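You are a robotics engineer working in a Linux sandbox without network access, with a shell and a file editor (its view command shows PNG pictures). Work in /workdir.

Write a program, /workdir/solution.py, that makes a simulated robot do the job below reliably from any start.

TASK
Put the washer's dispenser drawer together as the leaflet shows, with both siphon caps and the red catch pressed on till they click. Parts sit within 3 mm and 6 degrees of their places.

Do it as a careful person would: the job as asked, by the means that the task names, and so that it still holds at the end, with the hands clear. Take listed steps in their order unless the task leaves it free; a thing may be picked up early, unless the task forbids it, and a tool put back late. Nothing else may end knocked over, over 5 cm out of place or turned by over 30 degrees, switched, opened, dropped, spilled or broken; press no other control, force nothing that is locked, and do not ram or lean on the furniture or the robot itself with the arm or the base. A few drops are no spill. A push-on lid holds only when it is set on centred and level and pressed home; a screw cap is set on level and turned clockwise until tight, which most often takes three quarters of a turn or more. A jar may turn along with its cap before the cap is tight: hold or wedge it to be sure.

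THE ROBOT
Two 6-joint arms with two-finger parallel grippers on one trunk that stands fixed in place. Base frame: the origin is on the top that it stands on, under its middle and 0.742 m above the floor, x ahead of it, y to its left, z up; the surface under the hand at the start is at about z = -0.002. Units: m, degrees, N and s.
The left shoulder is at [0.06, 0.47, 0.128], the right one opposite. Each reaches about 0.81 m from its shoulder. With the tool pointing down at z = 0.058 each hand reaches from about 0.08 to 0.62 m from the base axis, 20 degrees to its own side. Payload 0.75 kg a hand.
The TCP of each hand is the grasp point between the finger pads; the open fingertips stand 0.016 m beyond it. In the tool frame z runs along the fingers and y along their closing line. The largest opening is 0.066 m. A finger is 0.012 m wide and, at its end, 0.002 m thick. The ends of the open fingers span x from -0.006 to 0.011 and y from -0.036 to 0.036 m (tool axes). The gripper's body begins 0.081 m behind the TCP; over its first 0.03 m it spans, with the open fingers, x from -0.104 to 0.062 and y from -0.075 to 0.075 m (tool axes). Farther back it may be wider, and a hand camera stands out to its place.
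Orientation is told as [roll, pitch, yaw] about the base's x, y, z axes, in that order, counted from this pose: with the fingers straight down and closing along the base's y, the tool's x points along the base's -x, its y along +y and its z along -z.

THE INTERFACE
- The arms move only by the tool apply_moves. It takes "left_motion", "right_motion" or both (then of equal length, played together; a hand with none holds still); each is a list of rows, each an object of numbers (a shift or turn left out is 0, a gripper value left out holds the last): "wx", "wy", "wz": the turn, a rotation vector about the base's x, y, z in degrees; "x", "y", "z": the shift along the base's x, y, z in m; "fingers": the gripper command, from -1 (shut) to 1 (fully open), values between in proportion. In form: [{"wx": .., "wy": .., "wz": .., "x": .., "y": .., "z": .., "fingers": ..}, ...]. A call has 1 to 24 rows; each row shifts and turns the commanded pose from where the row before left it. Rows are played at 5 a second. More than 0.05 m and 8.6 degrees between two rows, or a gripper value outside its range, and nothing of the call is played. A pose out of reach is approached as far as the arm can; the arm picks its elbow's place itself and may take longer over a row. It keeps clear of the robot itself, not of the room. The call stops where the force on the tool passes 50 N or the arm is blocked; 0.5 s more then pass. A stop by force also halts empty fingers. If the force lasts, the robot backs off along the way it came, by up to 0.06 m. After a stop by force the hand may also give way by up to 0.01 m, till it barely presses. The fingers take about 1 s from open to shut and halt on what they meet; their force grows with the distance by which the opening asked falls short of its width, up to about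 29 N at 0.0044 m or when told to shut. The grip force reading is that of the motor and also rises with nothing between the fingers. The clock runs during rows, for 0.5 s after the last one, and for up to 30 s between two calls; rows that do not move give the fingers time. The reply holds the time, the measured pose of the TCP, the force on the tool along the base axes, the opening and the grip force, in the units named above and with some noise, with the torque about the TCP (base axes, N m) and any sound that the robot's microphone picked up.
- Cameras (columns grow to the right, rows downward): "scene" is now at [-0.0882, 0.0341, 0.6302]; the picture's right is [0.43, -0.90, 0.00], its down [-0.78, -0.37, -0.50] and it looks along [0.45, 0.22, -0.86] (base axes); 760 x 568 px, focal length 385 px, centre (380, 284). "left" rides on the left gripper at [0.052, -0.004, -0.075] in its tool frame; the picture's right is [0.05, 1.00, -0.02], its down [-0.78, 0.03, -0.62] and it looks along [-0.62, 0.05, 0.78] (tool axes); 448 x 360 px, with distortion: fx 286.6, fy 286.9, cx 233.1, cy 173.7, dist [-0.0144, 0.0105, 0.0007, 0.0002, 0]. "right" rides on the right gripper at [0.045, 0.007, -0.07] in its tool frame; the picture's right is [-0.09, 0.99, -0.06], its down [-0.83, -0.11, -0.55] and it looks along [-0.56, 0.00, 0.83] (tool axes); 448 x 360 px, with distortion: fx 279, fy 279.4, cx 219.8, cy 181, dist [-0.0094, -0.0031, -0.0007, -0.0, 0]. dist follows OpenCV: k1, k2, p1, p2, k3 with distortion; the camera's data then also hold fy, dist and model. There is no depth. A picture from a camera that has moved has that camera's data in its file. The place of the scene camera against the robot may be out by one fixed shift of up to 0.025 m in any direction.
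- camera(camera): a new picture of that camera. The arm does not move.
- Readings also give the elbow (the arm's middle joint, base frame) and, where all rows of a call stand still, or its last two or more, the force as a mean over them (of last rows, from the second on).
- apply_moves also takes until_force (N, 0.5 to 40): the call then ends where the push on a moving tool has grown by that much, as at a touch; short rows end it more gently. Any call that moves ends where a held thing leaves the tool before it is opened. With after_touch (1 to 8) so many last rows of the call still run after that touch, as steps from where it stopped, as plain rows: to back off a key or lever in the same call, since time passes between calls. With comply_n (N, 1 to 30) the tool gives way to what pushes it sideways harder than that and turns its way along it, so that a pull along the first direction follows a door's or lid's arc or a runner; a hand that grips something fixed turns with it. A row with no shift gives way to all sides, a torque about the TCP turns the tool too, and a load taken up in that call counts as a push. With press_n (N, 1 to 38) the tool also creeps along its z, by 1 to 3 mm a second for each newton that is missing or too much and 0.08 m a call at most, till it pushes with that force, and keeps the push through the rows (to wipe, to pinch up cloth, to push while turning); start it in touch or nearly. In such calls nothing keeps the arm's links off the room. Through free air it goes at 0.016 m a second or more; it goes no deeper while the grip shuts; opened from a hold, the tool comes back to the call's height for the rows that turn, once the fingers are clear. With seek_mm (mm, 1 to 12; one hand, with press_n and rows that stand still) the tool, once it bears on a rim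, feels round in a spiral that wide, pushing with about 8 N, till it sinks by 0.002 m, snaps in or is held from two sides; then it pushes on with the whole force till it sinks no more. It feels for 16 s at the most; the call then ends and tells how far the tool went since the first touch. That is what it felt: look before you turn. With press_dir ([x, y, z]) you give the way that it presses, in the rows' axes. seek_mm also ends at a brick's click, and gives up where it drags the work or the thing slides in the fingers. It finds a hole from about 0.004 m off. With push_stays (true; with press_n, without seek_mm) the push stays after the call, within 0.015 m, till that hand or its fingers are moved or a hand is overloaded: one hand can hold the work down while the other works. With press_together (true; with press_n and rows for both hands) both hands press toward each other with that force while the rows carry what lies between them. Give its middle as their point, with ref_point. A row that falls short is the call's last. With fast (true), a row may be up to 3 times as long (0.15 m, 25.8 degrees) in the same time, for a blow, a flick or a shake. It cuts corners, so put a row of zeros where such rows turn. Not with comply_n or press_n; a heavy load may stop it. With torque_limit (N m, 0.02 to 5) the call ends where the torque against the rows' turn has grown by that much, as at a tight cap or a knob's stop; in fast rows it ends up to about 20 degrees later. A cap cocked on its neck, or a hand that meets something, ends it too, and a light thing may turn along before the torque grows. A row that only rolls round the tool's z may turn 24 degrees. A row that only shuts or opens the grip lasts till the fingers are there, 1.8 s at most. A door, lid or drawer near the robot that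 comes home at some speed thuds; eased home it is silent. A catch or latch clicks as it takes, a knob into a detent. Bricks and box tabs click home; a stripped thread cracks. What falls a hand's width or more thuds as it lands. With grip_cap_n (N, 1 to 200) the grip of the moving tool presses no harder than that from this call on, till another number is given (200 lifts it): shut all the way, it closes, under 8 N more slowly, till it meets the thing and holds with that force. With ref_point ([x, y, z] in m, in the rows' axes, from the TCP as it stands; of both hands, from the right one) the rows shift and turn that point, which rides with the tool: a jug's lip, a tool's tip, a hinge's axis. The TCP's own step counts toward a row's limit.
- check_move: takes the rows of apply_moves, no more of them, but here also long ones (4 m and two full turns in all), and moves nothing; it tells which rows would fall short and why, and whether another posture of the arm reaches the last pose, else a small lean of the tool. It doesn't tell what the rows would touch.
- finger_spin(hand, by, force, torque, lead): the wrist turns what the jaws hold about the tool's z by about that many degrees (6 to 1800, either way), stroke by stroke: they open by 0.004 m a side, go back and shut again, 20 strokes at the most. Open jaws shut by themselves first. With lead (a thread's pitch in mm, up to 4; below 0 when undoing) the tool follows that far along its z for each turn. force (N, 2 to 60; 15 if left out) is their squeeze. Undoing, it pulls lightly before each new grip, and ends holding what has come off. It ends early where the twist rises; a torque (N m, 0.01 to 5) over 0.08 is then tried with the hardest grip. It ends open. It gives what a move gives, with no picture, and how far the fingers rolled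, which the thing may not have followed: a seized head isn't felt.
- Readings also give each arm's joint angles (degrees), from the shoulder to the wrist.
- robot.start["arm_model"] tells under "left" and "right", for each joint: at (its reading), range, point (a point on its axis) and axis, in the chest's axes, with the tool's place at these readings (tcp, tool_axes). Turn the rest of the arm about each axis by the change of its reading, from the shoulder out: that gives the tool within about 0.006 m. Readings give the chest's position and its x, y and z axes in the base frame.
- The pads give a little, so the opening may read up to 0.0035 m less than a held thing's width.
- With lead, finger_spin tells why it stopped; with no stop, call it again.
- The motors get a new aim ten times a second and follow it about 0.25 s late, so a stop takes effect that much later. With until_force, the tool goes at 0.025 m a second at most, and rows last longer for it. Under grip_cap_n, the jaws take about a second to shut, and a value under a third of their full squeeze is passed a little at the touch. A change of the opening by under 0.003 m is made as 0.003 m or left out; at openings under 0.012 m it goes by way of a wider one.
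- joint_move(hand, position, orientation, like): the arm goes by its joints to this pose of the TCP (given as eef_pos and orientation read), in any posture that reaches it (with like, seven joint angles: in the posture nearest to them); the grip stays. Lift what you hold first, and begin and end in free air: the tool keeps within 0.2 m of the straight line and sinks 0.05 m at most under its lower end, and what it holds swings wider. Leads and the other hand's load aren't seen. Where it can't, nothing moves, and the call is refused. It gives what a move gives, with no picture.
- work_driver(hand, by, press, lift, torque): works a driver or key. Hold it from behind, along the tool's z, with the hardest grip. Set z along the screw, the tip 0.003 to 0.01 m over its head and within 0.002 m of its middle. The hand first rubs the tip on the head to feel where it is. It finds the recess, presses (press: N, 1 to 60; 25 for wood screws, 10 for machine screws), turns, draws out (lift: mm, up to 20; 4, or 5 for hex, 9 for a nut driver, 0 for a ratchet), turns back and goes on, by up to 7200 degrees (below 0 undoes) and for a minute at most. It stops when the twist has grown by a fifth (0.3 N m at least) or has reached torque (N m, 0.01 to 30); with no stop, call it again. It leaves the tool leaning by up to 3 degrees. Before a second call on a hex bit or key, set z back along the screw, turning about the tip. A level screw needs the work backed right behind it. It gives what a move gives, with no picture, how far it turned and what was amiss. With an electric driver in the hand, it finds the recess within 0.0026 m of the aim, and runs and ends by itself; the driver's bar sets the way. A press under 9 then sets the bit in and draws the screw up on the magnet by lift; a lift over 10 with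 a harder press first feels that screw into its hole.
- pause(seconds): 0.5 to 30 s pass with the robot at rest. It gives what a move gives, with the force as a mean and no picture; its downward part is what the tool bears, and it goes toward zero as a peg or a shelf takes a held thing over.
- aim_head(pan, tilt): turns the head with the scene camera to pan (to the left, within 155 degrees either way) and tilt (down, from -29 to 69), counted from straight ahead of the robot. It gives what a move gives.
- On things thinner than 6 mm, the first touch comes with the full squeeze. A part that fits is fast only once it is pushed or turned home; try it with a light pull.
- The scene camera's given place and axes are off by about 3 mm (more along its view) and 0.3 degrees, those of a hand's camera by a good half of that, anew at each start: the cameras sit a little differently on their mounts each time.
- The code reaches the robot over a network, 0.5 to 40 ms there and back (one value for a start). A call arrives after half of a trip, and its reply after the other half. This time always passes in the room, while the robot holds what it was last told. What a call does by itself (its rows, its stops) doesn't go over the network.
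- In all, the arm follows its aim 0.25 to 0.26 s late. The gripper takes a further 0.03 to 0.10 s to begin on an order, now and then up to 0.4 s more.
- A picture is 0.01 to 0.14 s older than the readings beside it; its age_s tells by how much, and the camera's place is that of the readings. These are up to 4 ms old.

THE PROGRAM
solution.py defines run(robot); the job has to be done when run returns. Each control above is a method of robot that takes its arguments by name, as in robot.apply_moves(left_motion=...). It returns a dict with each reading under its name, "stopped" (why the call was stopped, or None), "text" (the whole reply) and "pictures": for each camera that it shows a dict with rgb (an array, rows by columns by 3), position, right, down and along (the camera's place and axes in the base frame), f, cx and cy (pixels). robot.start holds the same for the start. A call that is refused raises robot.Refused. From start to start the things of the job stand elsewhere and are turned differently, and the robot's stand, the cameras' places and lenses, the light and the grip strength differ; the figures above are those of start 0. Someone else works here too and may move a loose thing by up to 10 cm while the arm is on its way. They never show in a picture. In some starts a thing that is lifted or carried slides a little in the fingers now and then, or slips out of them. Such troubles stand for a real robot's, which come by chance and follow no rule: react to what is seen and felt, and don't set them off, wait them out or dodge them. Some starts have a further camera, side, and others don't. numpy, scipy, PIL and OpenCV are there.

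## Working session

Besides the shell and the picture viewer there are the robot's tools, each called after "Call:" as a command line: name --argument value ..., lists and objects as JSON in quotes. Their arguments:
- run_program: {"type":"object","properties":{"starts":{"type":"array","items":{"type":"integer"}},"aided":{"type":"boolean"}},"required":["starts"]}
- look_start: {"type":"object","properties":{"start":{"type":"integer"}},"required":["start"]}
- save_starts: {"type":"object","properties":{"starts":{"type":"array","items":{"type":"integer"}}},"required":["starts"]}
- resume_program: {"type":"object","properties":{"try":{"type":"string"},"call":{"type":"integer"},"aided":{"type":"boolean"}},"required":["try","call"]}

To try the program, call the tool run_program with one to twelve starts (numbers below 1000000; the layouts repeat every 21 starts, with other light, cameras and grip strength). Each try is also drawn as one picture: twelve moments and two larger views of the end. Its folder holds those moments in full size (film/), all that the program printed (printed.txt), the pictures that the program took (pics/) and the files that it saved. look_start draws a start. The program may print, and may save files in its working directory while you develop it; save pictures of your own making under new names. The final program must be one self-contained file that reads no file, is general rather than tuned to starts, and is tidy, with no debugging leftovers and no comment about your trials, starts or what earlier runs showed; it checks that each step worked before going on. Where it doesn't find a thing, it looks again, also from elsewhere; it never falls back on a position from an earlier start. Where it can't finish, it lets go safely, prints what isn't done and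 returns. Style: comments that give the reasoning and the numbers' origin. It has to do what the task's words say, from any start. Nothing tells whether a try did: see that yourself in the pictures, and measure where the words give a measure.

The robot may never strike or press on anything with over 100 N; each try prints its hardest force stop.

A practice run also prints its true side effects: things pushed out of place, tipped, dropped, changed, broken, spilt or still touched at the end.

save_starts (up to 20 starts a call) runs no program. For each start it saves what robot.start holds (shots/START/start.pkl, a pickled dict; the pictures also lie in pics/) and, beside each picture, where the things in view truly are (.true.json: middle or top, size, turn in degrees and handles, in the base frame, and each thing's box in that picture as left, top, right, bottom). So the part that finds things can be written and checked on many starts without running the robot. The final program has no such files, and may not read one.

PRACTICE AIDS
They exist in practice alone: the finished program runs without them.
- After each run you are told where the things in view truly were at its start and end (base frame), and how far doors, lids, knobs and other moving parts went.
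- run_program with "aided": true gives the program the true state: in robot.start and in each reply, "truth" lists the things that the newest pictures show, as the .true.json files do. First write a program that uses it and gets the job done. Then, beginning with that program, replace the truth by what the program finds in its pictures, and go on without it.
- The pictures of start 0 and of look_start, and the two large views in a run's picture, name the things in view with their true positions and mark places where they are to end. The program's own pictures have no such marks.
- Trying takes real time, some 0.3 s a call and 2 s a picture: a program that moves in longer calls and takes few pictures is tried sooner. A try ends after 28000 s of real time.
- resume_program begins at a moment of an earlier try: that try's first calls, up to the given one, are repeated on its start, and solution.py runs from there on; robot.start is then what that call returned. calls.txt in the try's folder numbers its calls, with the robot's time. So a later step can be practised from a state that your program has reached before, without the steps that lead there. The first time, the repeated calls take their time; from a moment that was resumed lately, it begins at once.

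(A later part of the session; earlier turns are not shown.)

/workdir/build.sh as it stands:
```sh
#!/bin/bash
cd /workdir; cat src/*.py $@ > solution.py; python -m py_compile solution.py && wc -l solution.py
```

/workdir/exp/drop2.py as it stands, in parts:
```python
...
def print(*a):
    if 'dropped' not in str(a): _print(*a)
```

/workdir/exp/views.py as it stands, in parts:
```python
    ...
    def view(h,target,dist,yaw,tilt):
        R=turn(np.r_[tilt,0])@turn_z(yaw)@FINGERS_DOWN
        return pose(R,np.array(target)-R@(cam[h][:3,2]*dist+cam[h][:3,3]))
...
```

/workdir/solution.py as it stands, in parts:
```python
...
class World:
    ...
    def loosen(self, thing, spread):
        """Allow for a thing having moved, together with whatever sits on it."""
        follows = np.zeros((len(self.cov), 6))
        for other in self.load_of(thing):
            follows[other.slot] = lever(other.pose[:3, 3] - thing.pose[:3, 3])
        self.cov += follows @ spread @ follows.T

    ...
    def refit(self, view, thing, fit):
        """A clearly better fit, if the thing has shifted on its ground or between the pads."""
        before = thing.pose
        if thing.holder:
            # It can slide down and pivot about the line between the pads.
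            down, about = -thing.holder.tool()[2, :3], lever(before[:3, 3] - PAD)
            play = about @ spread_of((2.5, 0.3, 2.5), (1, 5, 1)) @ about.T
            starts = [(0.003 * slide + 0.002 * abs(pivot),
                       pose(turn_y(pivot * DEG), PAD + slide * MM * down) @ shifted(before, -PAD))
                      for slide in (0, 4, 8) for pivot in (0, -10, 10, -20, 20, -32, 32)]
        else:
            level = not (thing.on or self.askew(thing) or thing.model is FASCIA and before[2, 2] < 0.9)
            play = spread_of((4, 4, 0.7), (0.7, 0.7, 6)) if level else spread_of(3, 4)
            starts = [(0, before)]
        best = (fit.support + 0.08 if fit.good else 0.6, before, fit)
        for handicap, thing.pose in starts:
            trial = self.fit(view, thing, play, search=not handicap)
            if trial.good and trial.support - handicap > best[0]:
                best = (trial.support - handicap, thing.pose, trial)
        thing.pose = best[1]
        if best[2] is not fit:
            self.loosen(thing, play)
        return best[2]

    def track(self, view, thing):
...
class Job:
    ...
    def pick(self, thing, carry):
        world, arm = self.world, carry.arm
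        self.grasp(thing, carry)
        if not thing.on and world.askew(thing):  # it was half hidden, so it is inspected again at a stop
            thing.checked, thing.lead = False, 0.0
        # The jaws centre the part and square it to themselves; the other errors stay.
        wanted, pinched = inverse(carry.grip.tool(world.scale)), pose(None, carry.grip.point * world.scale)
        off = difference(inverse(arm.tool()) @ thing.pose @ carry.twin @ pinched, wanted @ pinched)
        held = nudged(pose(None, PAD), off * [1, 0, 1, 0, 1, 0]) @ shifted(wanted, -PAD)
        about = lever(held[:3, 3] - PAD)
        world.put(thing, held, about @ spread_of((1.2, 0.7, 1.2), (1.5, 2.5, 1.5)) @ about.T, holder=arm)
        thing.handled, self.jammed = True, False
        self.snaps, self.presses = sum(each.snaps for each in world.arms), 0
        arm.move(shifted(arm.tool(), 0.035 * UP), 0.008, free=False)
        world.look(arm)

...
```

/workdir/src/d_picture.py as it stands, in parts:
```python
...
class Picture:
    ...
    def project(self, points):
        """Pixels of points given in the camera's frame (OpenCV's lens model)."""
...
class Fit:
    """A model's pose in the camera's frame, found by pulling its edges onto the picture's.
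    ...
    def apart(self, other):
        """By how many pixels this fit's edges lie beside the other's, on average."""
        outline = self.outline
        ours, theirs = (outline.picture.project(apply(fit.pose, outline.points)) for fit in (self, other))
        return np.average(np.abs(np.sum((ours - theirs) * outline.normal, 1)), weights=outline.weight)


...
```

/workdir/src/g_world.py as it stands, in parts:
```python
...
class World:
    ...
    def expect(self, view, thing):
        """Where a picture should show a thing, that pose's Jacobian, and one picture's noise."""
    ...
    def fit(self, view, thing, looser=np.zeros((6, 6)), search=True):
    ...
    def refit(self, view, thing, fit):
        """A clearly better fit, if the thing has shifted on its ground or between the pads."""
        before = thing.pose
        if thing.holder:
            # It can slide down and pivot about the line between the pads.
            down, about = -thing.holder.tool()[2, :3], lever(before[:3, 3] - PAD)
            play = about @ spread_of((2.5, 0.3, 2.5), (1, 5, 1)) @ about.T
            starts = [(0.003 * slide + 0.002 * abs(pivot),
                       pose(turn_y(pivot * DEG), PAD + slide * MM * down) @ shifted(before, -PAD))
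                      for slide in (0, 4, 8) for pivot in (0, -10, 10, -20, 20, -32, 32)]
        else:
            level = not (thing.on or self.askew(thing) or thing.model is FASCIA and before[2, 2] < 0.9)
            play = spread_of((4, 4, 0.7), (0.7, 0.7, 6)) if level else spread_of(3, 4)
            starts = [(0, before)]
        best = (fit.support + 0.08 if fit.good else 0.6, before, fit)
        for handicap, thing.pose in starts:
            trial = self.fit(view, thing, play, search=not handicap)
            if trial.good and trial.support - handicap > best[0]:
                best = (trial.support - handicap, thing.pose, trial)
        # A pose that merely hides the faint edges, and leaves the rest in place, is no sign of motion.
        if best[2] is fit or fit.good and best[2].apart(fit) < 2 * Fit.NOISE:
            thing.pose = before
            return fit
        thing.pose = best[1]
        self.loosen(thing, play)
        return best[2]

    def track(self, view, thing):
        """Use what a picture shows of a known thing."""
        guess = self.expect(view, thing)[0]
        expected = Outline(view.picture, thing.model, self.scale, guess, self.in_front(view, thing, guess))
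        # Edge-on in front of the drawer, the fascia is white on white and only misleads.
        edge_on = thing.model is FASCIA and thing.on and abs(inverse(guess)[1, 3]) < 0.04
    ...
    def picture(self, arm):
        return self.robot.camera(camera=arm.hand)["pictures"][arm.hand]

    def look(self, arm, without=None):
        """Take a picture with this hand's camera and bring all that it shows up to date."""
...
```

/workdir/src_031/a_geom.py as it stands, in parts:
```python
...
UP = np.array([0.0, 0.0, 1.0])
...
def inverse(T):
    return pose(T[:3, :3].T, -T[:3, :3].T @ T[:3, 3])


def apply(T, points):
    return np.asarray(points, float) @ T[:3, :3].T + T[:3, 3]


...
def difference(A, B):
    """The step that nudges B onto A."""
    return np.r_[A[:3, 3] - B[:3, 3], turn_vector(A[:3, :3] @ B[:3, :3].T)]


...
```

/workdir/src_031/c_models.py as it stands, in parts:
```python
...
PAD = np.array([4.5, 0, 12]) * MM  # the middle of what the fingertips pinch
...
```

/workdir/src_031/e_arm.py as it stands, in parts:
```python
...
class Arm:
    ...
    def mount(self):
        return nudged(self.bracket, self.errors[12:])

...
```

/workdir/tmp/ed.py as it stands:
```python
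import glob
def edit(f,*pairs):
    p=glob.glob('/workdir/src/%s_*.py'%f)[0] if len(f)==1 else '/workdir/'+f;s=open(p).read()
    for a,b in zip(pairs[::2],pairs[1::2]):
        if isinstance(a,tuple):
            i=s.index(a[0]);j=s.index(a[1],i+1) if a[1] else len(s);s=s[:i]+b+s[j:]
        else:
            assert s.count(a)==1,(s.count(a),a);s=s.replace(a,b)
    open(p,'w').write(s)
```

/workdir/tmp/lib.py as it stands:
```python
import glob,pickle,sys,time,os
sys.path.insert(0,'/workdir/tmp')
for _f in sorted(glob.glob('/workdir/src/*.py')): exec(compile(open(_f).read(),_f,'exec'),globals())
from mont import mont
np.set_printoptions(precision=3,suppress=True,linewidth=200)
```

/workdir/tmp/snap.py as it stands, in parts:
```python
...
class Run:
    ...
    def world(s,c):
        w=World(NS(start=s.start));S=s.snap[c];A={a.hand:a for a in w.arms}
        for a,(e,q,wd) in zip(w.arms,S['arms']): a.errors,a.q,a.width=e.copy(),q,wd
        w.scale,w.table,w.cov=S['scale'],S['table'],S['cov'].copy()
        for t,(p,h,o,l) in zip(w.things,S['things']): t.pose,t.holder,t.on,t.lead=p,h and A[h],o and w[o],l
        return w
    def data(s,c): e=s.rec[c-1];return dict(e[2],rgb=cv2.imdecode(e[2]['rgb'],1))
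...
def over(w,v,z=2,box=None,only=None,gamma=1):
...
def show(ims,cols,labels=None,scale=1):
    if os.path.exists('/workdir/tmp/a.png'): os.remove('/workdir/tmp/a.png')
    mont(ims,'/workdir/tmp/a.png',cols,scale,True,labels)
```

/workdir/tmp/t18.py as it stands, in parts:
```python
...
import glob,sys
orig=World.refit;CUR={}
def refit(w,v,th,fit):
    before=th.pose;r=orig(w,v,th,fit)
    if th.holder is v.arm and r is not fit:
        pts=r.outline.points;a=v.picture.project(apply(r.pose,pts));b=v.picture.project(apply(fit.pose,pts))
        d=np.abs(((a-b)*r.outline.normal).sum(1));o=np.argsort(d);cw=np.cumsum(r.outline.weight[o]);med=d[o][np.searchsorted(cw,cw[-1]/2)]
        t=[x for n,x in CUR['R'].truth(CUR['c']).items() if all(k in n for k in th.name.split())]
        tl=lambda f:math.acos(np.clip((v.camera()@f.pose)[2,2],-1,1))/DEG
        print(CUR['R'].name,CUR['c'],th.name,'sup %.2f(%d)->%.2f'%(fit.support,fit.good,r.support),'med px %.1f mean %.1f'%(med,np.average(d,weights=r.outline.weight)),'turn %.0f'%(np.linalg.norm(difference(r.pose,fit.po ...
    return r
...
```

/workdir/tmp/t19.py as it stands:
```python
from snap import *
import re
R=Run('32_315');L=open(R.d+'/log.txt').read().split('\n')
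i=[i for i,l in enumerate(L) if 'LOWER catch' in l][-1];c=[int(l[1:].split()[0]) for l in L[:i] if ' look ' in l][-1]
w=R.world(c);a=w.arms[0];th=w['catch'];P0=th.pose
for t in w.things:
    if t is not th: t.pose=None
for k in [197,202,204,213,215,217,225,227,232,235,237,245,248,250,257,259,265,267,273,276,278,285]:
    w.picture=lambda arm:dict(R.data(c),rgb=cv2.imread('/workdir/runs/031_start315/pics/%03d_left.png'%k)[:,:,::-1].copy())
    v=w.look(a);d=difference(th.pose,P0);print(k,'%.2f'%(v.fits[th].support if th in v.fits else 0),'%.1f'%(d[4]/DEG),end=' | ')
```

```bash
cd /workdir/tmp && export OMP_NUM_THREADS=1 OPENBLAS_NUM_THREADS=1 && python - <<'E'
from ed import edit
edit('d',('    def apart(self, other):','\n\ndef search_fit'),'''    def apart(self, other):
        """By how many pixels this fit's edges lie beside the other's nearest ones, on average."""
        ways = self.outline.uv[:, None] - other.outline.uv
        nearest = np.linalg.norm(ways, axis=2).argmin(1)
        beside = np.sum(ways[np.arange(len(ways)), nearest] * self.outline.normal, 1)
        return np.average(np.abs(beside), weights=self.outline.weight)
''')
E
grep -n "def apart" -A12 ../src/d_picture.py
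cat > t20.py <<'E'
exec(open('t19.py').read().replace("R=Run","ap=Fit.apart\ndef apart(s,o):\n    r=ap(s,o);print('[apart %.2f]'%r,end='');return r\nFit.apart=apart\nR=Run"))
E
python t20.py; echo
sed -i "s/^orig=World.refit;CUR={}/orig=World.refit;CUR={};AP=Fit.apart;Fit.apart=lambda s,o:9/; s/'med px %.1f mean %.1f'%(med,/'apart %.2f mean %.1f'%(AP(r,fit) if fit.good else -1,/" t18.py
(python t18.py 28 32 27 24 > o1.txt 2>&1 &  python t18.py 29 30 25 > o2.txt 2>&1; wait); cat o1.txt o2.txt | grep -v "(0)"
```

```text
183:    def apart(self, other):
184-        """By how many pixels this fit's edges lie beside the other's nearest ones, on average."""
185-        ways = self.outline.uv[:, None] - other.outline.uv
186-        nearest = np.linalg.norm(ways, axis=2).argmin(1)
187-        beside = np.sum(ways[np.arange(len(ways)), nearest] * self.outline.normal, 1)
188-        return np.average(np.abs(beside), weights=self.outline.weight)
189-
190-
191-def search_fit(picture, model, scale, guess, spread, others=()):
192-    """A fit from a guess that may be many pixels off: slide the whole outline first."""
193-    middle = apply(guess, model.shape.middle * scale)
194-    across = np.c_[np.eye(2), -middle[:2] / middle[2]] @ lever(middle - guess[:3, 3])[:3]
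195-    to_pixels = picture.focal[:, None] / middle[2] * across
197 0.87 -0.3 | 202 0.80 -0.6 | [apart 2.19]204 0.89 15.4 | 213 0.88 15.3 | 215 0.88 15.5 | 217 0.92 15.5 | 225 0.89 15.4 | 227 0.93 15.3 | 232 0.93 15.3 | 235 0.93 15.3 | 237 0.92 15.3 | 245 0.93 15.3 | 248 0.92 15.3 | 250 0.93 15.3 | 257 0.93 15.3 | 259 0.91 15.3 | 265 0.93 15.3 | 267 0.92 15.3 | 273 0.93 15.2 | 276 0.90 15.2 | 278 0.90 15.2 | 285 0.90 15.2 | 
28_146 147 catch sup 0.76(1)->0.89 apart 1.70 mean 0.2 turn 9 tilt old 1 new 9 true 1
28_146 158 catch sup 0.76(1)->0.89 apart 1.74 mean 0.2 turn 9 tilt old 0 new 9 true 1
28_159 138 catch sup 0.77(1)->0.92 apart 0.74 mean 0.4 turn 9 tilt old 1 new 9 true 1
28_159 144 catch sup 0.83(1)->0.94 apart 0.38 mean 2.4 turn 9 tilt old 0 new 9 true 9
28_160 140 catch sup 0.66(1)->0.84 apart 3.00 mean 0.8 turn 3 tilt old 1 new 3 true 1
28_218 114 catch sup 0.84(1)->0.94 apart 0.33 mean 0.5 turn 2 tilt old 2 new 4 true 1
32_307 411 softener cap sup 0.83(1)->0.95 apart 0.31 mean 0.9 turn 4 tilt old 87 new 82 true 86
27_130 116 catch sup 0.78(1)->0.95 apart 0.64 mean 1.0 turn 5 tilt old 1 new 4 true 3
27_139 602 softener cap sup 0.80(1)->0.92 apart 0.49 mean 0.7 turn 1 tilt old 86 new 86 true 86
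24_115 311 softener cap sup 0.78(1)->0.90 apart 0.41 mean 0.4 turn 6 tilt old 86 new 80 true 86
24_122 397 softener cap sup 0.72(1)->0.89 apart 0.50 mean 1.6 turn 9 tilt old 87 new 78 true 86
952
30_233 59 gate sup 0.56(1)->0.83 apart 2.48 mean 3.8 turn 4 tilt old 0 new 3 true 3
25_126 106 gate sup 0.77(1)->0.89 apart 1.68 mean 1.6 turn 1 tilt old 1 new 1 true 1
25_126 186 catch sup 0.74(1)->0.95 apart 0.97 mean 1.1 turn 4 tilt old 0 new 4 true 2
25_128 72 gate sup 0.69(1)->0.88 apart 1.87 mean 2.5 turn 2 tilt old 88 new 86 true 86
25_130 139 catch sup 0.62(1)->0.88 apart 0.74 mean 0.9 turn 4 tilt old 89 new 86 true 90
25_130 198 catch sup 0.83(1)->0.95 apart 0.38 mean 0.5 turn 2 tilt old 3 new 1 true 1
766
```

```bash
cd /workdir/tmp && export OMP_NUM_THREADS=1 OPENBLAS_NUM_THREADS=1 && cat > t21.py <<'E'
from snap import *
Fit.apart=lambda s,o:9
R=Run('32_315');L=open(R.d+'/log.txt').read().split('\n')
i=[i for i,l in enumerate(L) if 'LOWER catch' in l][-1];c=[int(l[1:].split()[0]) for l in L[:i] if ' look ' in l][-1]
w=R.world(c);a=w.arms[0];th=w['catch'];P0=th.pose
for t in w.things:
    if t is not th: t.pose=None
ims=[];lab=[]
for k in [197,202,204]:
    w.picture=lambda arm:dict(R.data(c),rgb=cv2.imread('/workdir/runs/031_start315/pics/%03d_left.png'%k)[:,:,::-1].copy())
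    v=w.look(a);ims.append(over(w,v,4,'catch'));lab.append(str(k));print(k,(difference(th.pose,P0)[:3]*1e3).round(1),(apply(inverse(th.pose),PAD)*1e3).round(1))
for r,c in (('28_146',147),('28_159',138),('28_159',144)):
    R=Run(r);w=R.world(c);a=w.arms[0];th=w['catch'];print((apply(inverse(th.pose),PAD)*1e3).round(1))
    w.picture=lambda arm:R.data(c);v=w.look(a);ims.append(over(w,v,4,'catch',['catch']));lab.append(r+' %d'%c);print((apply(inverse(th.pose),PAD)*1e3).round(1))
show(ims,3,lab)
E
python t21.py
```

```text
197 [ 0.  -0.1 -0.1] [-0.  -0.4 11.8]
202 [0.1 0.  0.1] [ 0.1 -0.1 11.9]
204 [4.5 0.1 4.8] [ 0.1  2.2 14.4]
[-0.  -0.9 12.5]
[ 0.1  0.4 13.3]
[ 0.1  0.1 12.1]
[ 0.2  1.3 12.2]
[ 0.2  1.3 12.2]
[ 0.2 -0.  12. ]
```

View /workdir/tmp/a.png

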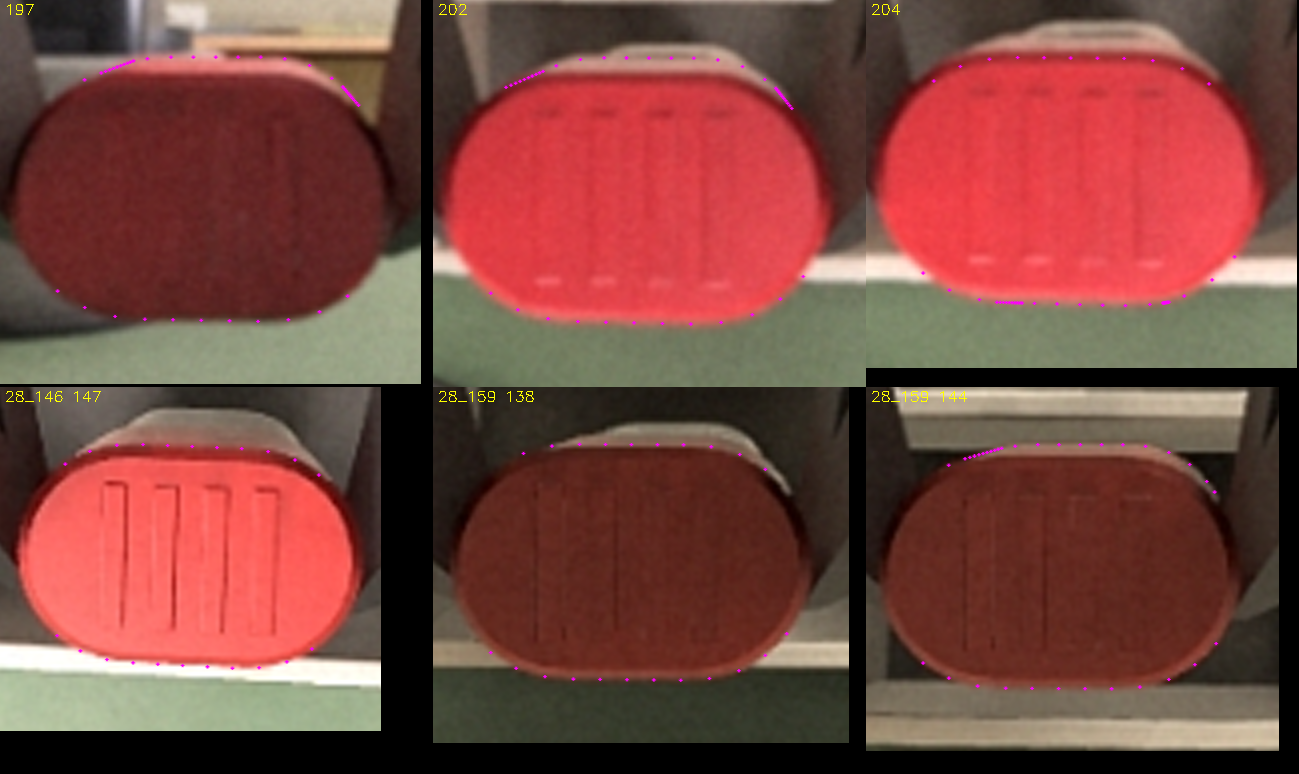

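```bash
cd /workdir/tmp && export OMP_NUM_THREADS=1 OPENBLAS_NUM_THREADS=1 && cp ../src_031/d_picture.py ../src_031/g_world.py ../src/ && python - <<'E'
s=open('t18.py').read()
s=s.replace(";AP=Fit.apart;Fit.apart=lambda s,o:9","").replace("'apart %.2f mean %.1f'%(AP(r,fit) if fit.good else -1,","'top %.1f mean %.1f'%(np.linalg.norm(v.picture.project(apply(r.pose,top))-v.picture.project(apply(G,top))),")
s=s.replace("before=th.pose;","before=th.pose;G=w.expect(v,th)[0];top=th.model.shape.high*UP*w.scale;")
open('t18.py','w').write(s)
s=open('t19.py').read()
s=s.replace("v=w.look(a);","B=th.pose;v=w.look(a);top=th.model.shape.high*UP*w.scale;pp=lambda T:v.picture.project(apply(inverse(a.mount())@T,top));print('top %.1f'%np.linalg.norm(pp(B)-pp(th.pose)),end=' ');")
open('t20.py','w').write(s)
E
python t20.py | cut -c1-200; echo
(python t18.py 28 32 27 24 > o1.txt 2>&1 &  python t18.py 29 30 25 23 22 > o2.txt 2>&1; wait); cat o1.txt o2.txt | grep -v "turn [012] "
```

```text
top 0.4 197 0.87 -0.3 | top 1.0 202 0.80 -0.6 | top 0.9 204 0.89 15.4 | top 1.3 213 0.88 15.3 | top 0.3 215 0.88 15.5 | top 0.2 217 0.92 15.5 | top 0.2 225 0.89 15.4 | top 0.1 227 0.93 15.3 | top 0.3 

28_142 251 softener insert sup 0.58(0)->0.90 top 5.3 mean 1.3 turn 3 tilt old 0 new 3 true 3
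28_146 147 catch sup 0.76(1)->0.89 top 1.2 mean 0.2 turn 9 tilt old 1 new 9 true 1
28_146 158 catch sup 0.76(1)->0.89 top 1.2 mean 0.2 turn 9 tilt old 0 new 9 true 1
28_159 138 catch sup 0.77(1)->0.92 top 1.3 mean 0.4 turn 9 tilt old 1 new 9 true 1
28_159 144 catch sup 0.83(1)->0.94 top 1.2 mean 2.4 turn 9 tilt old 0 new 9 true 9
28_160 140 catch sup 0.66(1)->0.84 top 0.6 mean 0.8 turn 3 tilt old 1 new 3 true 1
28_176 59 gate sup 0.48(0)->0.82 top 12.5 mean 3.7 turn 5 tilt old 3 new 2 true 2
32_307 411 softener cap sup 0.83(1)->0.95 top 0.4 mean 0.9 turn 4 tilt old 87 new 82 true 86
27_130 116 catch sup 0.78(1)->0.95 top 0.4 mean 1.0 turn 5 tilt old 1 new 4 true 3
27_132 400 softener insert sup 0.18(0)->0.78 top 13.2 mean 18.8 turn 28 tilt old 81 new 53 true 53
24_115 311 softener cap sup 0.78(1)->0.90 top 0.9 mean 0.4 turn 6 tilt old 86 new 80 true 86
24_122 397 softener cap sup 0.72(1)->0.89 top 0.2 mean 1.6 turn 9 tilt old 87 new 78 true 86
24_124 56 gate sup 0.58(0)->0.86 top 14.3 mean 3.9 turn 3 tilt old 2 new 1 true 1
952
29_164 73 gate sup 0.58(0)->0.84 top 12.1 mean 4.5 turn 5 tilt old 4 new 1 true 1
30_233 59 gate sup 0.56(1)->0.83 top 13.8 mean 3.8 turn 4 tilt old 0 new 3 true 3
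25_126 186 catch sup 0.74(1)->0.95 top 1.3 mean 1.1 turn 4 tilt old 0 new 4 true 2
25_127 737 softener cap sup 0.00(0)->0.92 top 15.9 mean 1.7 turn 32 tilt old 6 new 27 true 1
25_130 139 catch sup 0.62(1)->0.88 top 1.0 mean 0.9 turn 4 tilt old 89 new 86 true 90
23_105 370 softener cap sup 0.82(1)->0.93 top 0.9 mean 0.5 turn 4 tilt old 2 new 6 true 5
23_106 67 gate sup 0.65(1)->0.85 top 3.0 mean 3.9 turn 5 tilt old 2 new 4 true 4
1302
```

```bash
cd /workdir/tmp && export OMP_NUM_THREADS=1 OPENBLAS_NUM_THREADS=1 && python - <<'E'
from ed import edit
edit('g','''        thing.pose = best[1]
        if best[2] is not fit:
            self.loosen(thing, play)
        return best[2]
''','''        thing.pose = before
        # Seen along its sides from the hand that holds it, a part has a pale sheen there and so
        # seems to have pivoted. If it had, its top would have moved in the picture too.
        top = thing.model.shape.high * UP * self.scale
        old, new = (view.picture.project(apply(T, top)) for T in (self.expect(view, thing)[0], best[2].pose))
        if best[2] is fit or fit.good and thing.holder is view.arm and np.linalg.norm(new - old) < 2:
            return fit
        thing.pose = best[1]
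        self.loosen(thing, play)
        return best[2]
''')
edit('k','''            self.jammed = True
            raise''','''            self.jammed = True
            thing.failures[arm, carry.grip] += 1
            raise''')
E
python t19.py; cd ..; ./build.sh; awk 'length($0)>108' solution.py; ./build.sh exp/dev.py
```

```text
197 0.87 -0.3 | 202 0.80 -0.6 | 204 0.78 -0.9 | 213 0.95 -0.9 | 215 0.91 -0.9 | 217 0.78 -1.3 | 225 0.82 -0.5 | 227 0.93 0.1 | 232 0.85 -0.8 | 235 0.91 -1.1 | 237 0.87 -1.5 | 245 0.86 -1.4 | 248 0.93 -1.3 | 250 0.83 -1.5 | 257 0.91 -1.5 | 259 0.89 -1.6 | 265 0.94 -1.5 | 267 0.89 -1.5 | 273 0.88 -1.5 | 276 0.93 -1.4 | 278 0.92 -1.4 | 285 0.94 -1.3 | 2436 solution.py
        old, new = (view.picture.project(apply(T, top)) for T in (self.expect(view, thing)[0], best[2].pose))
2530 solution.py
```

```bash
cd /workdir/tmp && python - <<'E'
from ed import edit
edit('g','''        top = thing.model.shape.high * UP * self.scale
        old, new = (view.picture.project(apply(T, top)) for T in (self.expect(view, thing)[0], best[2].pose))
''','''        guess, top = self.expect(view, thing)[0], thing.model.shape.high * UP * self.scale
        old, new = (view.picture.project(apply(T, top)) for T in (guess, best[2].pose))
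''')
E
cd ..; ./build.sh; awk 'length($0)>108' solution.py; ./build.sh exp/dev.py
```

```text
2436 solution.py
2530 solution.py
```

Call:
run_program --starts '[315,146,159,318,319,320,321,322,323,324,325,326]' --aided true

```text
start 315: the program ran to its end; ended at 718 s after 606 calls; force stops 0; side effects: none; picture: runs/036_start315/film.png
truly, at the start (base frame, m): dispenser drawer middle [0.152, 0.225, 0.026], turned 25.0 degrees; softener insert middle [0.35, 0.165, 0.021], turned -172.0 degrees; bleach insert middle [0.355, 0.329, 0.021], turned 147.0 degrees; liquid gate middle [0.249, -0.031, 0.031], turned 117.0 degrees; fascia panel middle [0.299, -0.131, 0.033], turned -179.0 degrees; softener siphon cap middle [0.297, 0.489, 0.009], turned -176.0 degrees; bleach siphon cap middle [0.208, 0.5, 0.009], turned 54.0 degrees; release catch middle [0.158, -0.06, 0.007], turned -137.0 degrees; dispenser drawer leaflet middle [0.542, 0.132, 0.125], turned -95.0 degrees
truly, at the end (base frame, m): dispenser drawer middle [0.152, 0.226, 0.026], turned 25.0 degrees; softener insert middle [0.201, 0.202, 0.025], turned 25.0 degrees; bleach insert middle [0.171, 0.267, 0.025], turned -155.0 degrees; fascia panel middle [0.194, 0.134, 0.036], turned 25.0 degrees; bleach siphon cap middle [0.171, 0.267, 0.038], turned -95.0 degrees; release catch middle [0.152, 0.309, 0.04], turned -156.0 degrees; descaler sachets box middle [0.55, 0.7, 0.06], turned 160.0 degrees
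snaps 3 thuds 0
VERDICT ok

start 146: the program ran to its end; ended at 710 s after 608 calls; force stops 0; side effects: none; picture: runs/036_start146/film.png
truly, at the start (base frame, m): dispenser drawer middle [0.226, 0.1, 0.022], turned 107.0 degrees; softener insert middle [0.462, 0.161, 0.017], turned 86.0 degrees; bleach insert middle [0.445, 0.285, 0.017], turned 129.0 degrees; liquid gate middle [0.351, -0.054, 0.026], turned 76.0 degrees; fascia panel middle [0.183, -0.11, 0.029], turned 3.0 degrees; softener siphon cap middle [0.332, 0.317, 0.003], turned 175.0 degrees; bleach siphon cap middle [0.42, 0.093, 0.003], turned 12.0 degrees; release catch middle [0.284, 0.235, 0.002], turned -39.0 degrees; slotted block middle [0.351, -0.054, 0.003], turned -104.0 degrees; dispenser drawer leaflet middle [0.638, 0.127, 0.13], turned -87.0 degrees
truly, at the end (base frame, m): dispenser drawer middle [0.227, 0.091, 0.022], turned 107.0 degrees; softener insert middle [0.26, 0.139, 0.021], turned 107.0 degrees; bleach insert middle [0.186, 0.116, 0.021], turned -163.0 degrees; liquid gate middle [0.212, 0.055, 0.024], turned -73.0 degrees; fascia panel middle [0.33, 0.122, 0.032], turned 107.0 degrees; softener siphon cap middle [0.26, 0.139, 0.034], turned 3.0 degrees; bleach siphon cap middle [0.186, 0.116, 0.034], turned 171.0 degrees; release catch middle [0.139, 0.103, 0.036], turned -73.0 degrees; descaler sachets box middle [0.619, 0.718, 0.071], turned -96.0 degrees
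snaps 3 thuds 0
VERDICT ok

start 159: the program ran to its end; ended at 712 s after 606 calls; force stops 0; side effects: none; picture: runs/036_start159/film.png
truly, at the start (base frame, m): dispenser drawer middle [0.386, 0.205, 0.021], turned -95.0 degrees; softener insert middle [0.217, -0.085, 0.016], turned 159.0 degrees; bleach insert middle [0.301, 0.382, 0.016], turned 142.0 degrees; liquid gate middle [0.233, 0.16, 0.025], turned 82.0 degrees; fascia panel middle [0.117, 0.015, 0.028], turned -94.0 degrees; softener siphon cap middle [0.304, -0.061, 0.003], turned -63.0 degrees; bleach siphon cap middle [0.335, 0.073, 0.003], turned 86.0 degrees; slotted block middle [0.233, 0.16, 0.003], turned -98.0 degrees; dispenser drawer leaflet middle [0.614, 0.121, 0.119], turned -94.0 degrees; descaler sachets box middle [0.583, 0.638, 0.027], turned -87.0 degrees
truly, at the end (base frame, m): dispenser drawer middle [0.395, 0.195, 0.021], turned -94.0 degrees; softener insert middle [0.35, 0.164, 0.02], turned 86.0 degrees; bleach insert middle [0.424, 0.158, 0.02], turned -94.0 degrees; liquid gate middle [0.422, 0.223, 0.023], turned -94.0 degrees; fascia panel middle [0.293, 0.203, 0.031], turned -94.0 degrees; softener siphon cap middle [0.35, 0.164, 0.033], turned 13.0 degrees; bleach siphon cap middle [0.424, 0.158, 0.033], turned -2.0 degrees; release catch middle [0.471, 0.154, 0.035], turned 86.0 degrees; slotted block middle [0.233, 0.16, 0.003], turned -98.0 degrees; descaler sachets box middle [0.583, 0.638, 0.027], turned -87.0 degrees
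snaps 3 thuds 0
VERDICT ok

start 318: the program ran to its end; ended at 832 s after 720 calls; force stops 0; side effects: none; picture: runs/036_start318/film.png
truly, at the start (base frame, m): dispenser drawer middle [0.077, 0.145, 0.017], turned -99.0 degrees; softener insert middle [0.322, 0.264, 0.012], turned -91.0 degrees; bleach insert middle [0.183, 0.344, 0.012], turned 169.0 degrees; liquid gate middle [0.203, -0.02, 0.021], turned 95.0 degrees; fascia panel middle [0.231, -0.209, 0.024], turned -87.0 degrees; softener siphon cap middle [0.01, 0.298, 0.0], turned 166.0 degrees; bleach siphon cap middle [0.302, 0.07, 0.0], turned -39.0 degrees; release catch middle [0.437, -0.056, -0.001], turned 42.0 degrees; slotted block middle [0.203, -0.02, 0.0], turned -85.0 degrees; dispenser drawer leaflet middle [0.504, 0.297, 0.124], turned -100.0 degrees; descaler sachets box middle [0.562, 0.762, 0.076], turned -60.0 degrees
truly, at the end (base frame, m): dispenser drawer middle [0.072, 0.147, 0.017], turned -97.0 degrees; softener insert middle [0.028, 0.12, 0.016], turned 83.0 degrees; bleach insert middle [0.097, 0.112, 0.016], turned -97.0 degrees; liquid gate middle [0.098, 0.171, 0.019], turned -97.0 degrees; fascia panel middle [-0.024, 0.159, 0.026], turned -97.0 degrees; softener siphon cap middle [0.028, 0.12, 0.028], turned -9.0 degrees; bleach siphon cap middle [0.097, 0.112, 0.028], turned -51.0 degrees; release catch middle [0.14, 0.105, 0.03], turned -97.0 degrees; dispenser drawer leaflet middle [0.504, 0.297, 0.124], turned -100.0 degrees; descaler sachets box middle [0.562, 0.762, 0.076], turned -60.0 degrees
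TA stopped in row 15 (left hand): the held thing left the tool
TA stopped in row 4 (left hand): the held thing left the tool
snaps 3 thuds 0
VERDICT ok

start 319: the program ran to its end; ended at 640 s after 584 calls; force stops 0; side effects: none; picture: runs/036_start319/film.png
truly, at the start (base frame, m): dispenser drawer middle [0.405, 0.186, 0.018], turned -84.0 degrees; softener insert middle [0.247, 0.269, 0.013], turned -105.0 degrees; bleach insert middle [0.219, 0.059, 0.013], turned 81.0 degrees; liquid gate middle [0.388, 0.034, 0.022], turned 89.0 degrees; fascia panel middle [0.172, -0.089, 0.024], turned 25.0 degrees; softener siphon cap middle [0.265, 0.144, 0.001], turned -62.0 degrees; bleach siphon cap middle [0.155, 0.28, 0.001], turned 69.0 degrees; release catch middle [0.04, 0.192, 0.0], turned 72.0 degrees; slotted block middle [0.388, 0.034, 0.0], turned -91.0 degrees; dispenser drawer leaflet middle [0.63, 0.188, 0.123], turned -83.0 degrees; descaler sachets box middle [0.539, 0.696, 0.025], turned -46.0 degrees
truly, at the end (base frame, m): dispenser drawer middle [0.41, 0.184, 0.018], turned -85.0 degrees; softener insert middle [0.373, 0.147, 0.017], turned 95.0 degrees; bleach insert middle [0.443, 0.152, 0.017], turned 95.0 degrees; liquid gate middle [0.431, 0.213, 0.02], turned 95.0 degrees; fascia panel middle [0.313, 0.175, 0.027], turned -85.0 degrees; softener siphon cap middle [0.373, 0.147, 0.029], turned 63.0 degrees; bleach siphon cap middle [0.443, 0.152, 0.029], turned 96.0 degrees; release catch middle [0.486, 0.157, 0.031], turned 94.0 degrees; descaler sachets box middle [0.539, 0.696, 0.025], turned -46.0 degrees
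TA stopped in row 7 (left hand): the held thing left the tool
snaps 3 thuds 0
VERDICT ok

start 320: the program ran to its end; ended at 702 s after 597 calls; force stops 0; side effects: none; picture: runs/036_start320/film.png
truly, at the start (base frame, m): dispenser drawer middle [0.434, 0.186, 0.028], turned 174.0 degrees; softener insert middle [0.297, -0.082, 0.023], turned 175.0 degrees; bleach insert middle [0.279, 0.455, 0.023], turned 116.0 degrees; liquid gate middle [0.229, 0.203, 0.032], turned -85.0 degrees; fascia panel middle [0.152, -0.233, 0.035], turned -117.0 degrees; softener siphon cap middle [0.243, 0.036, 0.009], turned 74.0 degrees; bleach siphon cap middle [0.362, 0.375, 0.009], turned 160.0 degrees; release catch middle [0.422, -0.059, 0.008], turned 10.0 degrees; slotted block middle [0.229, 0.203, 0.009], turned 95.0 degrees; dispenser drawer leaflet middle [0.648, 0.168, 0.128], turned -96.0 degrees
truly, at the end (base frame, m): dispenser drawer middle [0.44, 0.184, 0.028], turned 175.0 degrees; softener insert middle [0.409, 0.231, 0.027], turned -5.0 degrees; bleach insert middle [0.402, 0.154, 0.027], turned -96.0 degrees; liquid gate middle [0.469, 0.156, 0.03], turned -5.0 degrees; fascia panel middle [0.45, 0.29, 0.038], turned 175.0 degrees; softener siphon cap middle [0.409, 0.231, 0.04], turned -177.0 degrees; bleach siphon cap middle [0.402, 0.154, 0.04], turned -168.0 degrees; release catch middle [0.397, 0.107, 0.042], turned 176.0 degrees; slotted block middle [0.229, 0.203, 0.009], turned 95.0 degrees
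snaps 3 thuds 0
VERDICT ok

start 321: the program ran to its end; ended at 629 s after 536 calls; force stops 0; side effects: none; picture: runs/036_start321/film.png
truly, at the start (base frame, m): dispenser drawer middle [0.272, 0.07, 0.023], turned -131.0 degrees; softener insert middle [0.382, 0.268, 0.018], turned 141.0 degrees; bleach insert middle [0.351, -0.108, 0.018], turned -99.0 degrees; liquid gate middle [0.45, 0.135, 0.027], turned 133.0 degrees; fascia panel middle [0.201, -0.125, 0.029], turned -167.0 degrees; softener siphon cap middle [0.246, 0.26, 0.007], turned 41.0 degrees; bleach siphon cap middle [0.202, 0.339, 0.007], turned -142.0 degrees; release catch middle [0.392, -0.311, 0.005], turned -148.0 degrees; slotted block middle [0.45, 0.135, 0.006], turned -47.0 degrees; dispenser drawer leaflet middle [0.64, 0.076, 0.128], turned -92.0 degrees
truly, at the end (base frame, m): dispenser drawer middle [0.275, 0.067, 0.023], turned -131.0 degrees; softener insert middle [0.226, 0.068, 0.022], turned -131.0 degrees; bleach insert middle [0.275, 0.024, 0.022], turned -41.0 degrees; liquid gate middle [0.309, 0.072, 0.025], turned -131.0 degrees; fascia panel middle [0.205, 0.129, 0.032], turned -131.0 degrees; softener siphon cap middle [0.226, 0.068, 0.033], turned 35.0 degrees; bleach siphon cap middle [0.275, 0.024, 0.033], turned 48.0 degrees; release catch middle [0.307, -0.003, 0.035], turned -131.0 degrees; descaler sachets box middle [0.639, 0.54, 0.061], turned 145.0 degrees; slotted block middle [0.45, 0.135, 0.006], turned -47.0 degrees
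snaps 3 thuds 0
VERDICT ok

start 322: the program ran to its end; ended at 781 s after 681 calls; force stops 0; side effects: none; picture: runs/036_start322/film.png
truly, at the start (base frame, m): dispenser drawer middle [0.189, 0.167, 0.019], turned -100.0 degrees; softener insert middle [0.258, -0.004, 0.014], turned -61.0 degrees; bleach insert middle [0.245, 0.363, 0.014], turned 3.0 degrees; liquid gate middle [0.374, -0.067, 0.023], turned 82.0 degrees; fascia panel middle [0.388, 0.08, 0.026], turned -9.0 degrees; softener siphon cap middle [0.45, 0.368, 0.001], turned -3.0 degrees; bleach siphon cap middle [0.419, 0.242, 0.001], turned 124.0 degrees; release catch middle [0.116, 0.053, -0.001], turned 20.0 degrees; descaler sachets box middle [0.611, 0.653, 0.073], turned -105.0 degrees
truly, at the end (base frame, m): dispenser drawer middle [0.196, 0.163, 0.019], turned -99.0 degrees; softener insert middle [0.148, 0.134, 0.018], turned 81.0 degrees; bleach insert middle [0.221, 0.122, 0.018], turned 171.0 degrees; liquid gate middle [0.225, 0.188, 0.021], turned 81.0 degrees; fascia panel middle [0.094, 0.178, 0.029], turned -99.0 degrees; softener siphon cap middle [0.148, 0.134, 0.03], turned -24.0 degrees; bleach siphon cap middle [0.221, 0.122, 0.03], turned -115.0 degrees; descaler sachets box middle [0.611, 0.653, 0.073], turned -105.0 degrees; slotted block middle [0.373, -0.067, 0.0], turned -98.0 degrees
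snaps 3 thuds 0
VERDICT ok

start 323: the program ran to its end; ended at 814 s after 673 calls; force stops 0; side effects: none; picture: runs/036_start323/film.png
truly, at the start (base frame, m): dispenser drawer middle [0.447, 0.187, 0.028], turned 47.0 degrees; softener insert middle [0.26, 0.245, 0.023], turned -63.0 degrees; bleach insert middle [0.234, 0.541, 0.023], turned -10.0 degrees; liquid gate middle [0.401, -0.057, 0.032], turned -119.0 degrees; fascia panel middle [0.148, -0.122, 0.034], turned -173.0 degrees; softener siphon cap middle [0.349, 0.511, 0.01], turned -23.0 degrees; bleach siphon cap middle [0.27, 0.117, 0.01], turned 62.0 degrees; release catch middle [0.289, -0.097, 0.008], turned 29.0 degrees
truly, at the end (base frame, m): dispenser drawer middle [0.43, 0.218, 0.028], turned 27.0 degrees; softener insert middle [0.48, 0.196, 0.027], turned 27.0 degrees; bleach insert middle [0.448, 0.261, 0.027], turned 117.0 degrees; liquid gate middle [0.394, 0.226, 0.03], turned -153.0 degrees; fascia panel middle [0.476, 0.127, 0.037], turned 27.0 degrees; softener siphon cap middle [0.48, 0.196, 0.039], turned -169.0 degrees; bleach siphon cap middle [0.448, 0.261, 0.039], turned -153.0 degrees; release catch middle [0.426, 0.302, 0.041], turned -153.0 degrees
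snaps 3 thuds 0
VERDICT ok

start 324: the program ran to its end; ended at 665 s after 558 calls; force stops 0; side effects: none; picture: runs/036_start324/film.png
truly, at the start (base frame, m): dispenser drawer middle [0.193, 0.163, 0.02], turned -29.0 degrees; softener insert middle [0.266, 0.457, 0.015], turned -49.0 degrees; bleach insert middle [0.414, 0.322, 0.015], turned 130.0 degrees; liquid gate middle [0.397, 0.002, 0.023], turned 86.0 degrees; fascia panel middle [0.253, -0.058, 0.026], turned 125.0 degrees; softener siphon cap middle [0.15, 0.334, 0.003], turned 82.0 degrees; bleach siphon cap middle [0.404, 0.16, 0.003], turned 159.0 degrees; release catch middle [0.392, 0.234, 0.001], turned 49.0 degrees; slotted block middle [0.397, 0.002, 0.002], turned -94.0 degrees; dispenser drawer leaflet middle [0.602, 0.32, 0.124], turned -79.0 degrees
truly, at the end (base frame, m): dispenser drawer middle [0.199, 0.157, 0.02], turned -29.0 degrees; softener insert middle [0.208, 0.105, 0.019], turned 151.0 degrees; bleach insert middle [0.242, 0.167, 0.019], turned 61.0 degrees; liquid gate middle [0.185, 0.19, 0.022], turned 151.0 degrees; fascia panel middle [0.152, 0.071, 0.029], turned -29.0 degrees; softener siphon cap middle [0.208, 0.105, 0.03], turned 62.0 degrees; bleach siphon cap middle [0.242, 0.167, 0.03], turned -13.0 degrees; release catch middle [0.263, 0.205, 0.032], turned -29.0 degrees; dispenser drawer leaflet middle [0.602, 0.32, 0.124], turned -79.0 degrees
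snaps 3 thuds 0
VERDICT ok

start 325: the program ran to its end; ended at 713 s after 615 calls; force stops 0; side effects: none; picture: runs/036_start325/film.png
truly, at the start (base frame, m): dispenser drawer middle [0.399, 0.006, 0.022], turned 75.0 degrees; softener insert middle [0.169, 0.146, 0.016], turned 106.0 degrees; bleach insert middle [0.333, 0.28, 0.016], turned -144.0 degrees; liquid gate middle [0.266, -0.134, 0.026], turned 46.0 degrees; fascia panel middle [0.121, -0.081, 0.028], turned 77.0 degrees; softener siphon cap middle [0.341, -0.307, 0.003], turned -112.0 degrees; bleach siphon cap middle [0.449, 0.402, 0.003], turned 97.0 degrees; release catch middle [0.223, 0.032, 0.002], turned 40.0 degrees; slotted block middle [0.266, -0.134, 0.003], turned -134.0 degrees; dispenser drawer leaflet middle [0.669, 0.068, 0.118], turned -88.0 degrees
truly, at the end (base frame, m): dispenser drawer middle [0.382, -0.024, 0.022], turned 56.0 degrees; softener insert middle [0.439, -0.018, 0.02], turned 56.0 degrees; bleach insert middle [0.376, 0.023, 0.02], turned 146.0 degrees; liquid gate middle [0.345, -0.035, 0.024], turned 56.0 degrees; fascia panel middle [0.469, -0.082, 0.031], turned 56.0 degrees; softener siphon cap middle [0.439, -0.018, 0.033], turned -123.0 degrees; bleach siphon cap middle [0.376, 0.023, 0.033], turned 57.0 degrees; release catch middle [0.336, 0.05, 0.035], turned 56.0 degrees; slotted block middle [0.266, -0.134, 0.003], turned -134.0 degrees; descaler sachets box middle [0.644, 0.495, 0.074], turned -121.0 degrees
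snaps 3 thuds 0
VERDICT ok

start 326: the program ran to its end; ended at 660 s after 554 calls; force stops 0; side effects: none; picture: runs/036_start326/film.png
truly, at the start (base frame, m): dispenser drawer middle [0.246, 0.091, 0.019], turned -176.0 degrees; softener insert middle [0.196, 0.397, 0.014], turned 61.0 degrees; bleach insert middle [0.354, 0.292, 0.014], turned -156.0 degrees; liquid gate middle [0.396, 0.05, 0.023], turned 84.0 degrees; fascia panel middle [0.169, -0.129, 0.025], turned -135.0 degrees; softener siphon cap middle [0.342, -0.228, 0.003], turned -173.0 degrees; bleach siphon cap middle [0.271, 0.527, 0.003], turned -160.0 degrees; release catch middle [0.134, 0.22, 0.001], turned -47.0 degrees; dispenser drawer leaflet middle [0.602, 0.153, 0.118], turned -95.0 degrees
truly, at the end (base frame, m): dispenser drawer middle [0.25, 0.078, 0.019], turned -175.0 degrees; softener insert middle [0.215, 0.114, 0.018], turned 5.0 degrees; bleach insert middle [0.221, 0.047, 0.018], turned 5.0 degrees; liquid gate middle [0.278, 0.059, 0.021], turned 5.0 degrees; fascia panel middle [0.242, 0.171, 0.028], turned -175.0 degrees; softener siphon cap middle [0.215, 0.114, 0.029], turned -86.0 degrees; bleach siphon cap middle [0.221, 0.047, 0.029], turned 64.0 degrees; release catch middle [0.225, 0.006, 0.031], turned 5.0 degrees
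snaps 3 thuds 0
VERDICT ok
```

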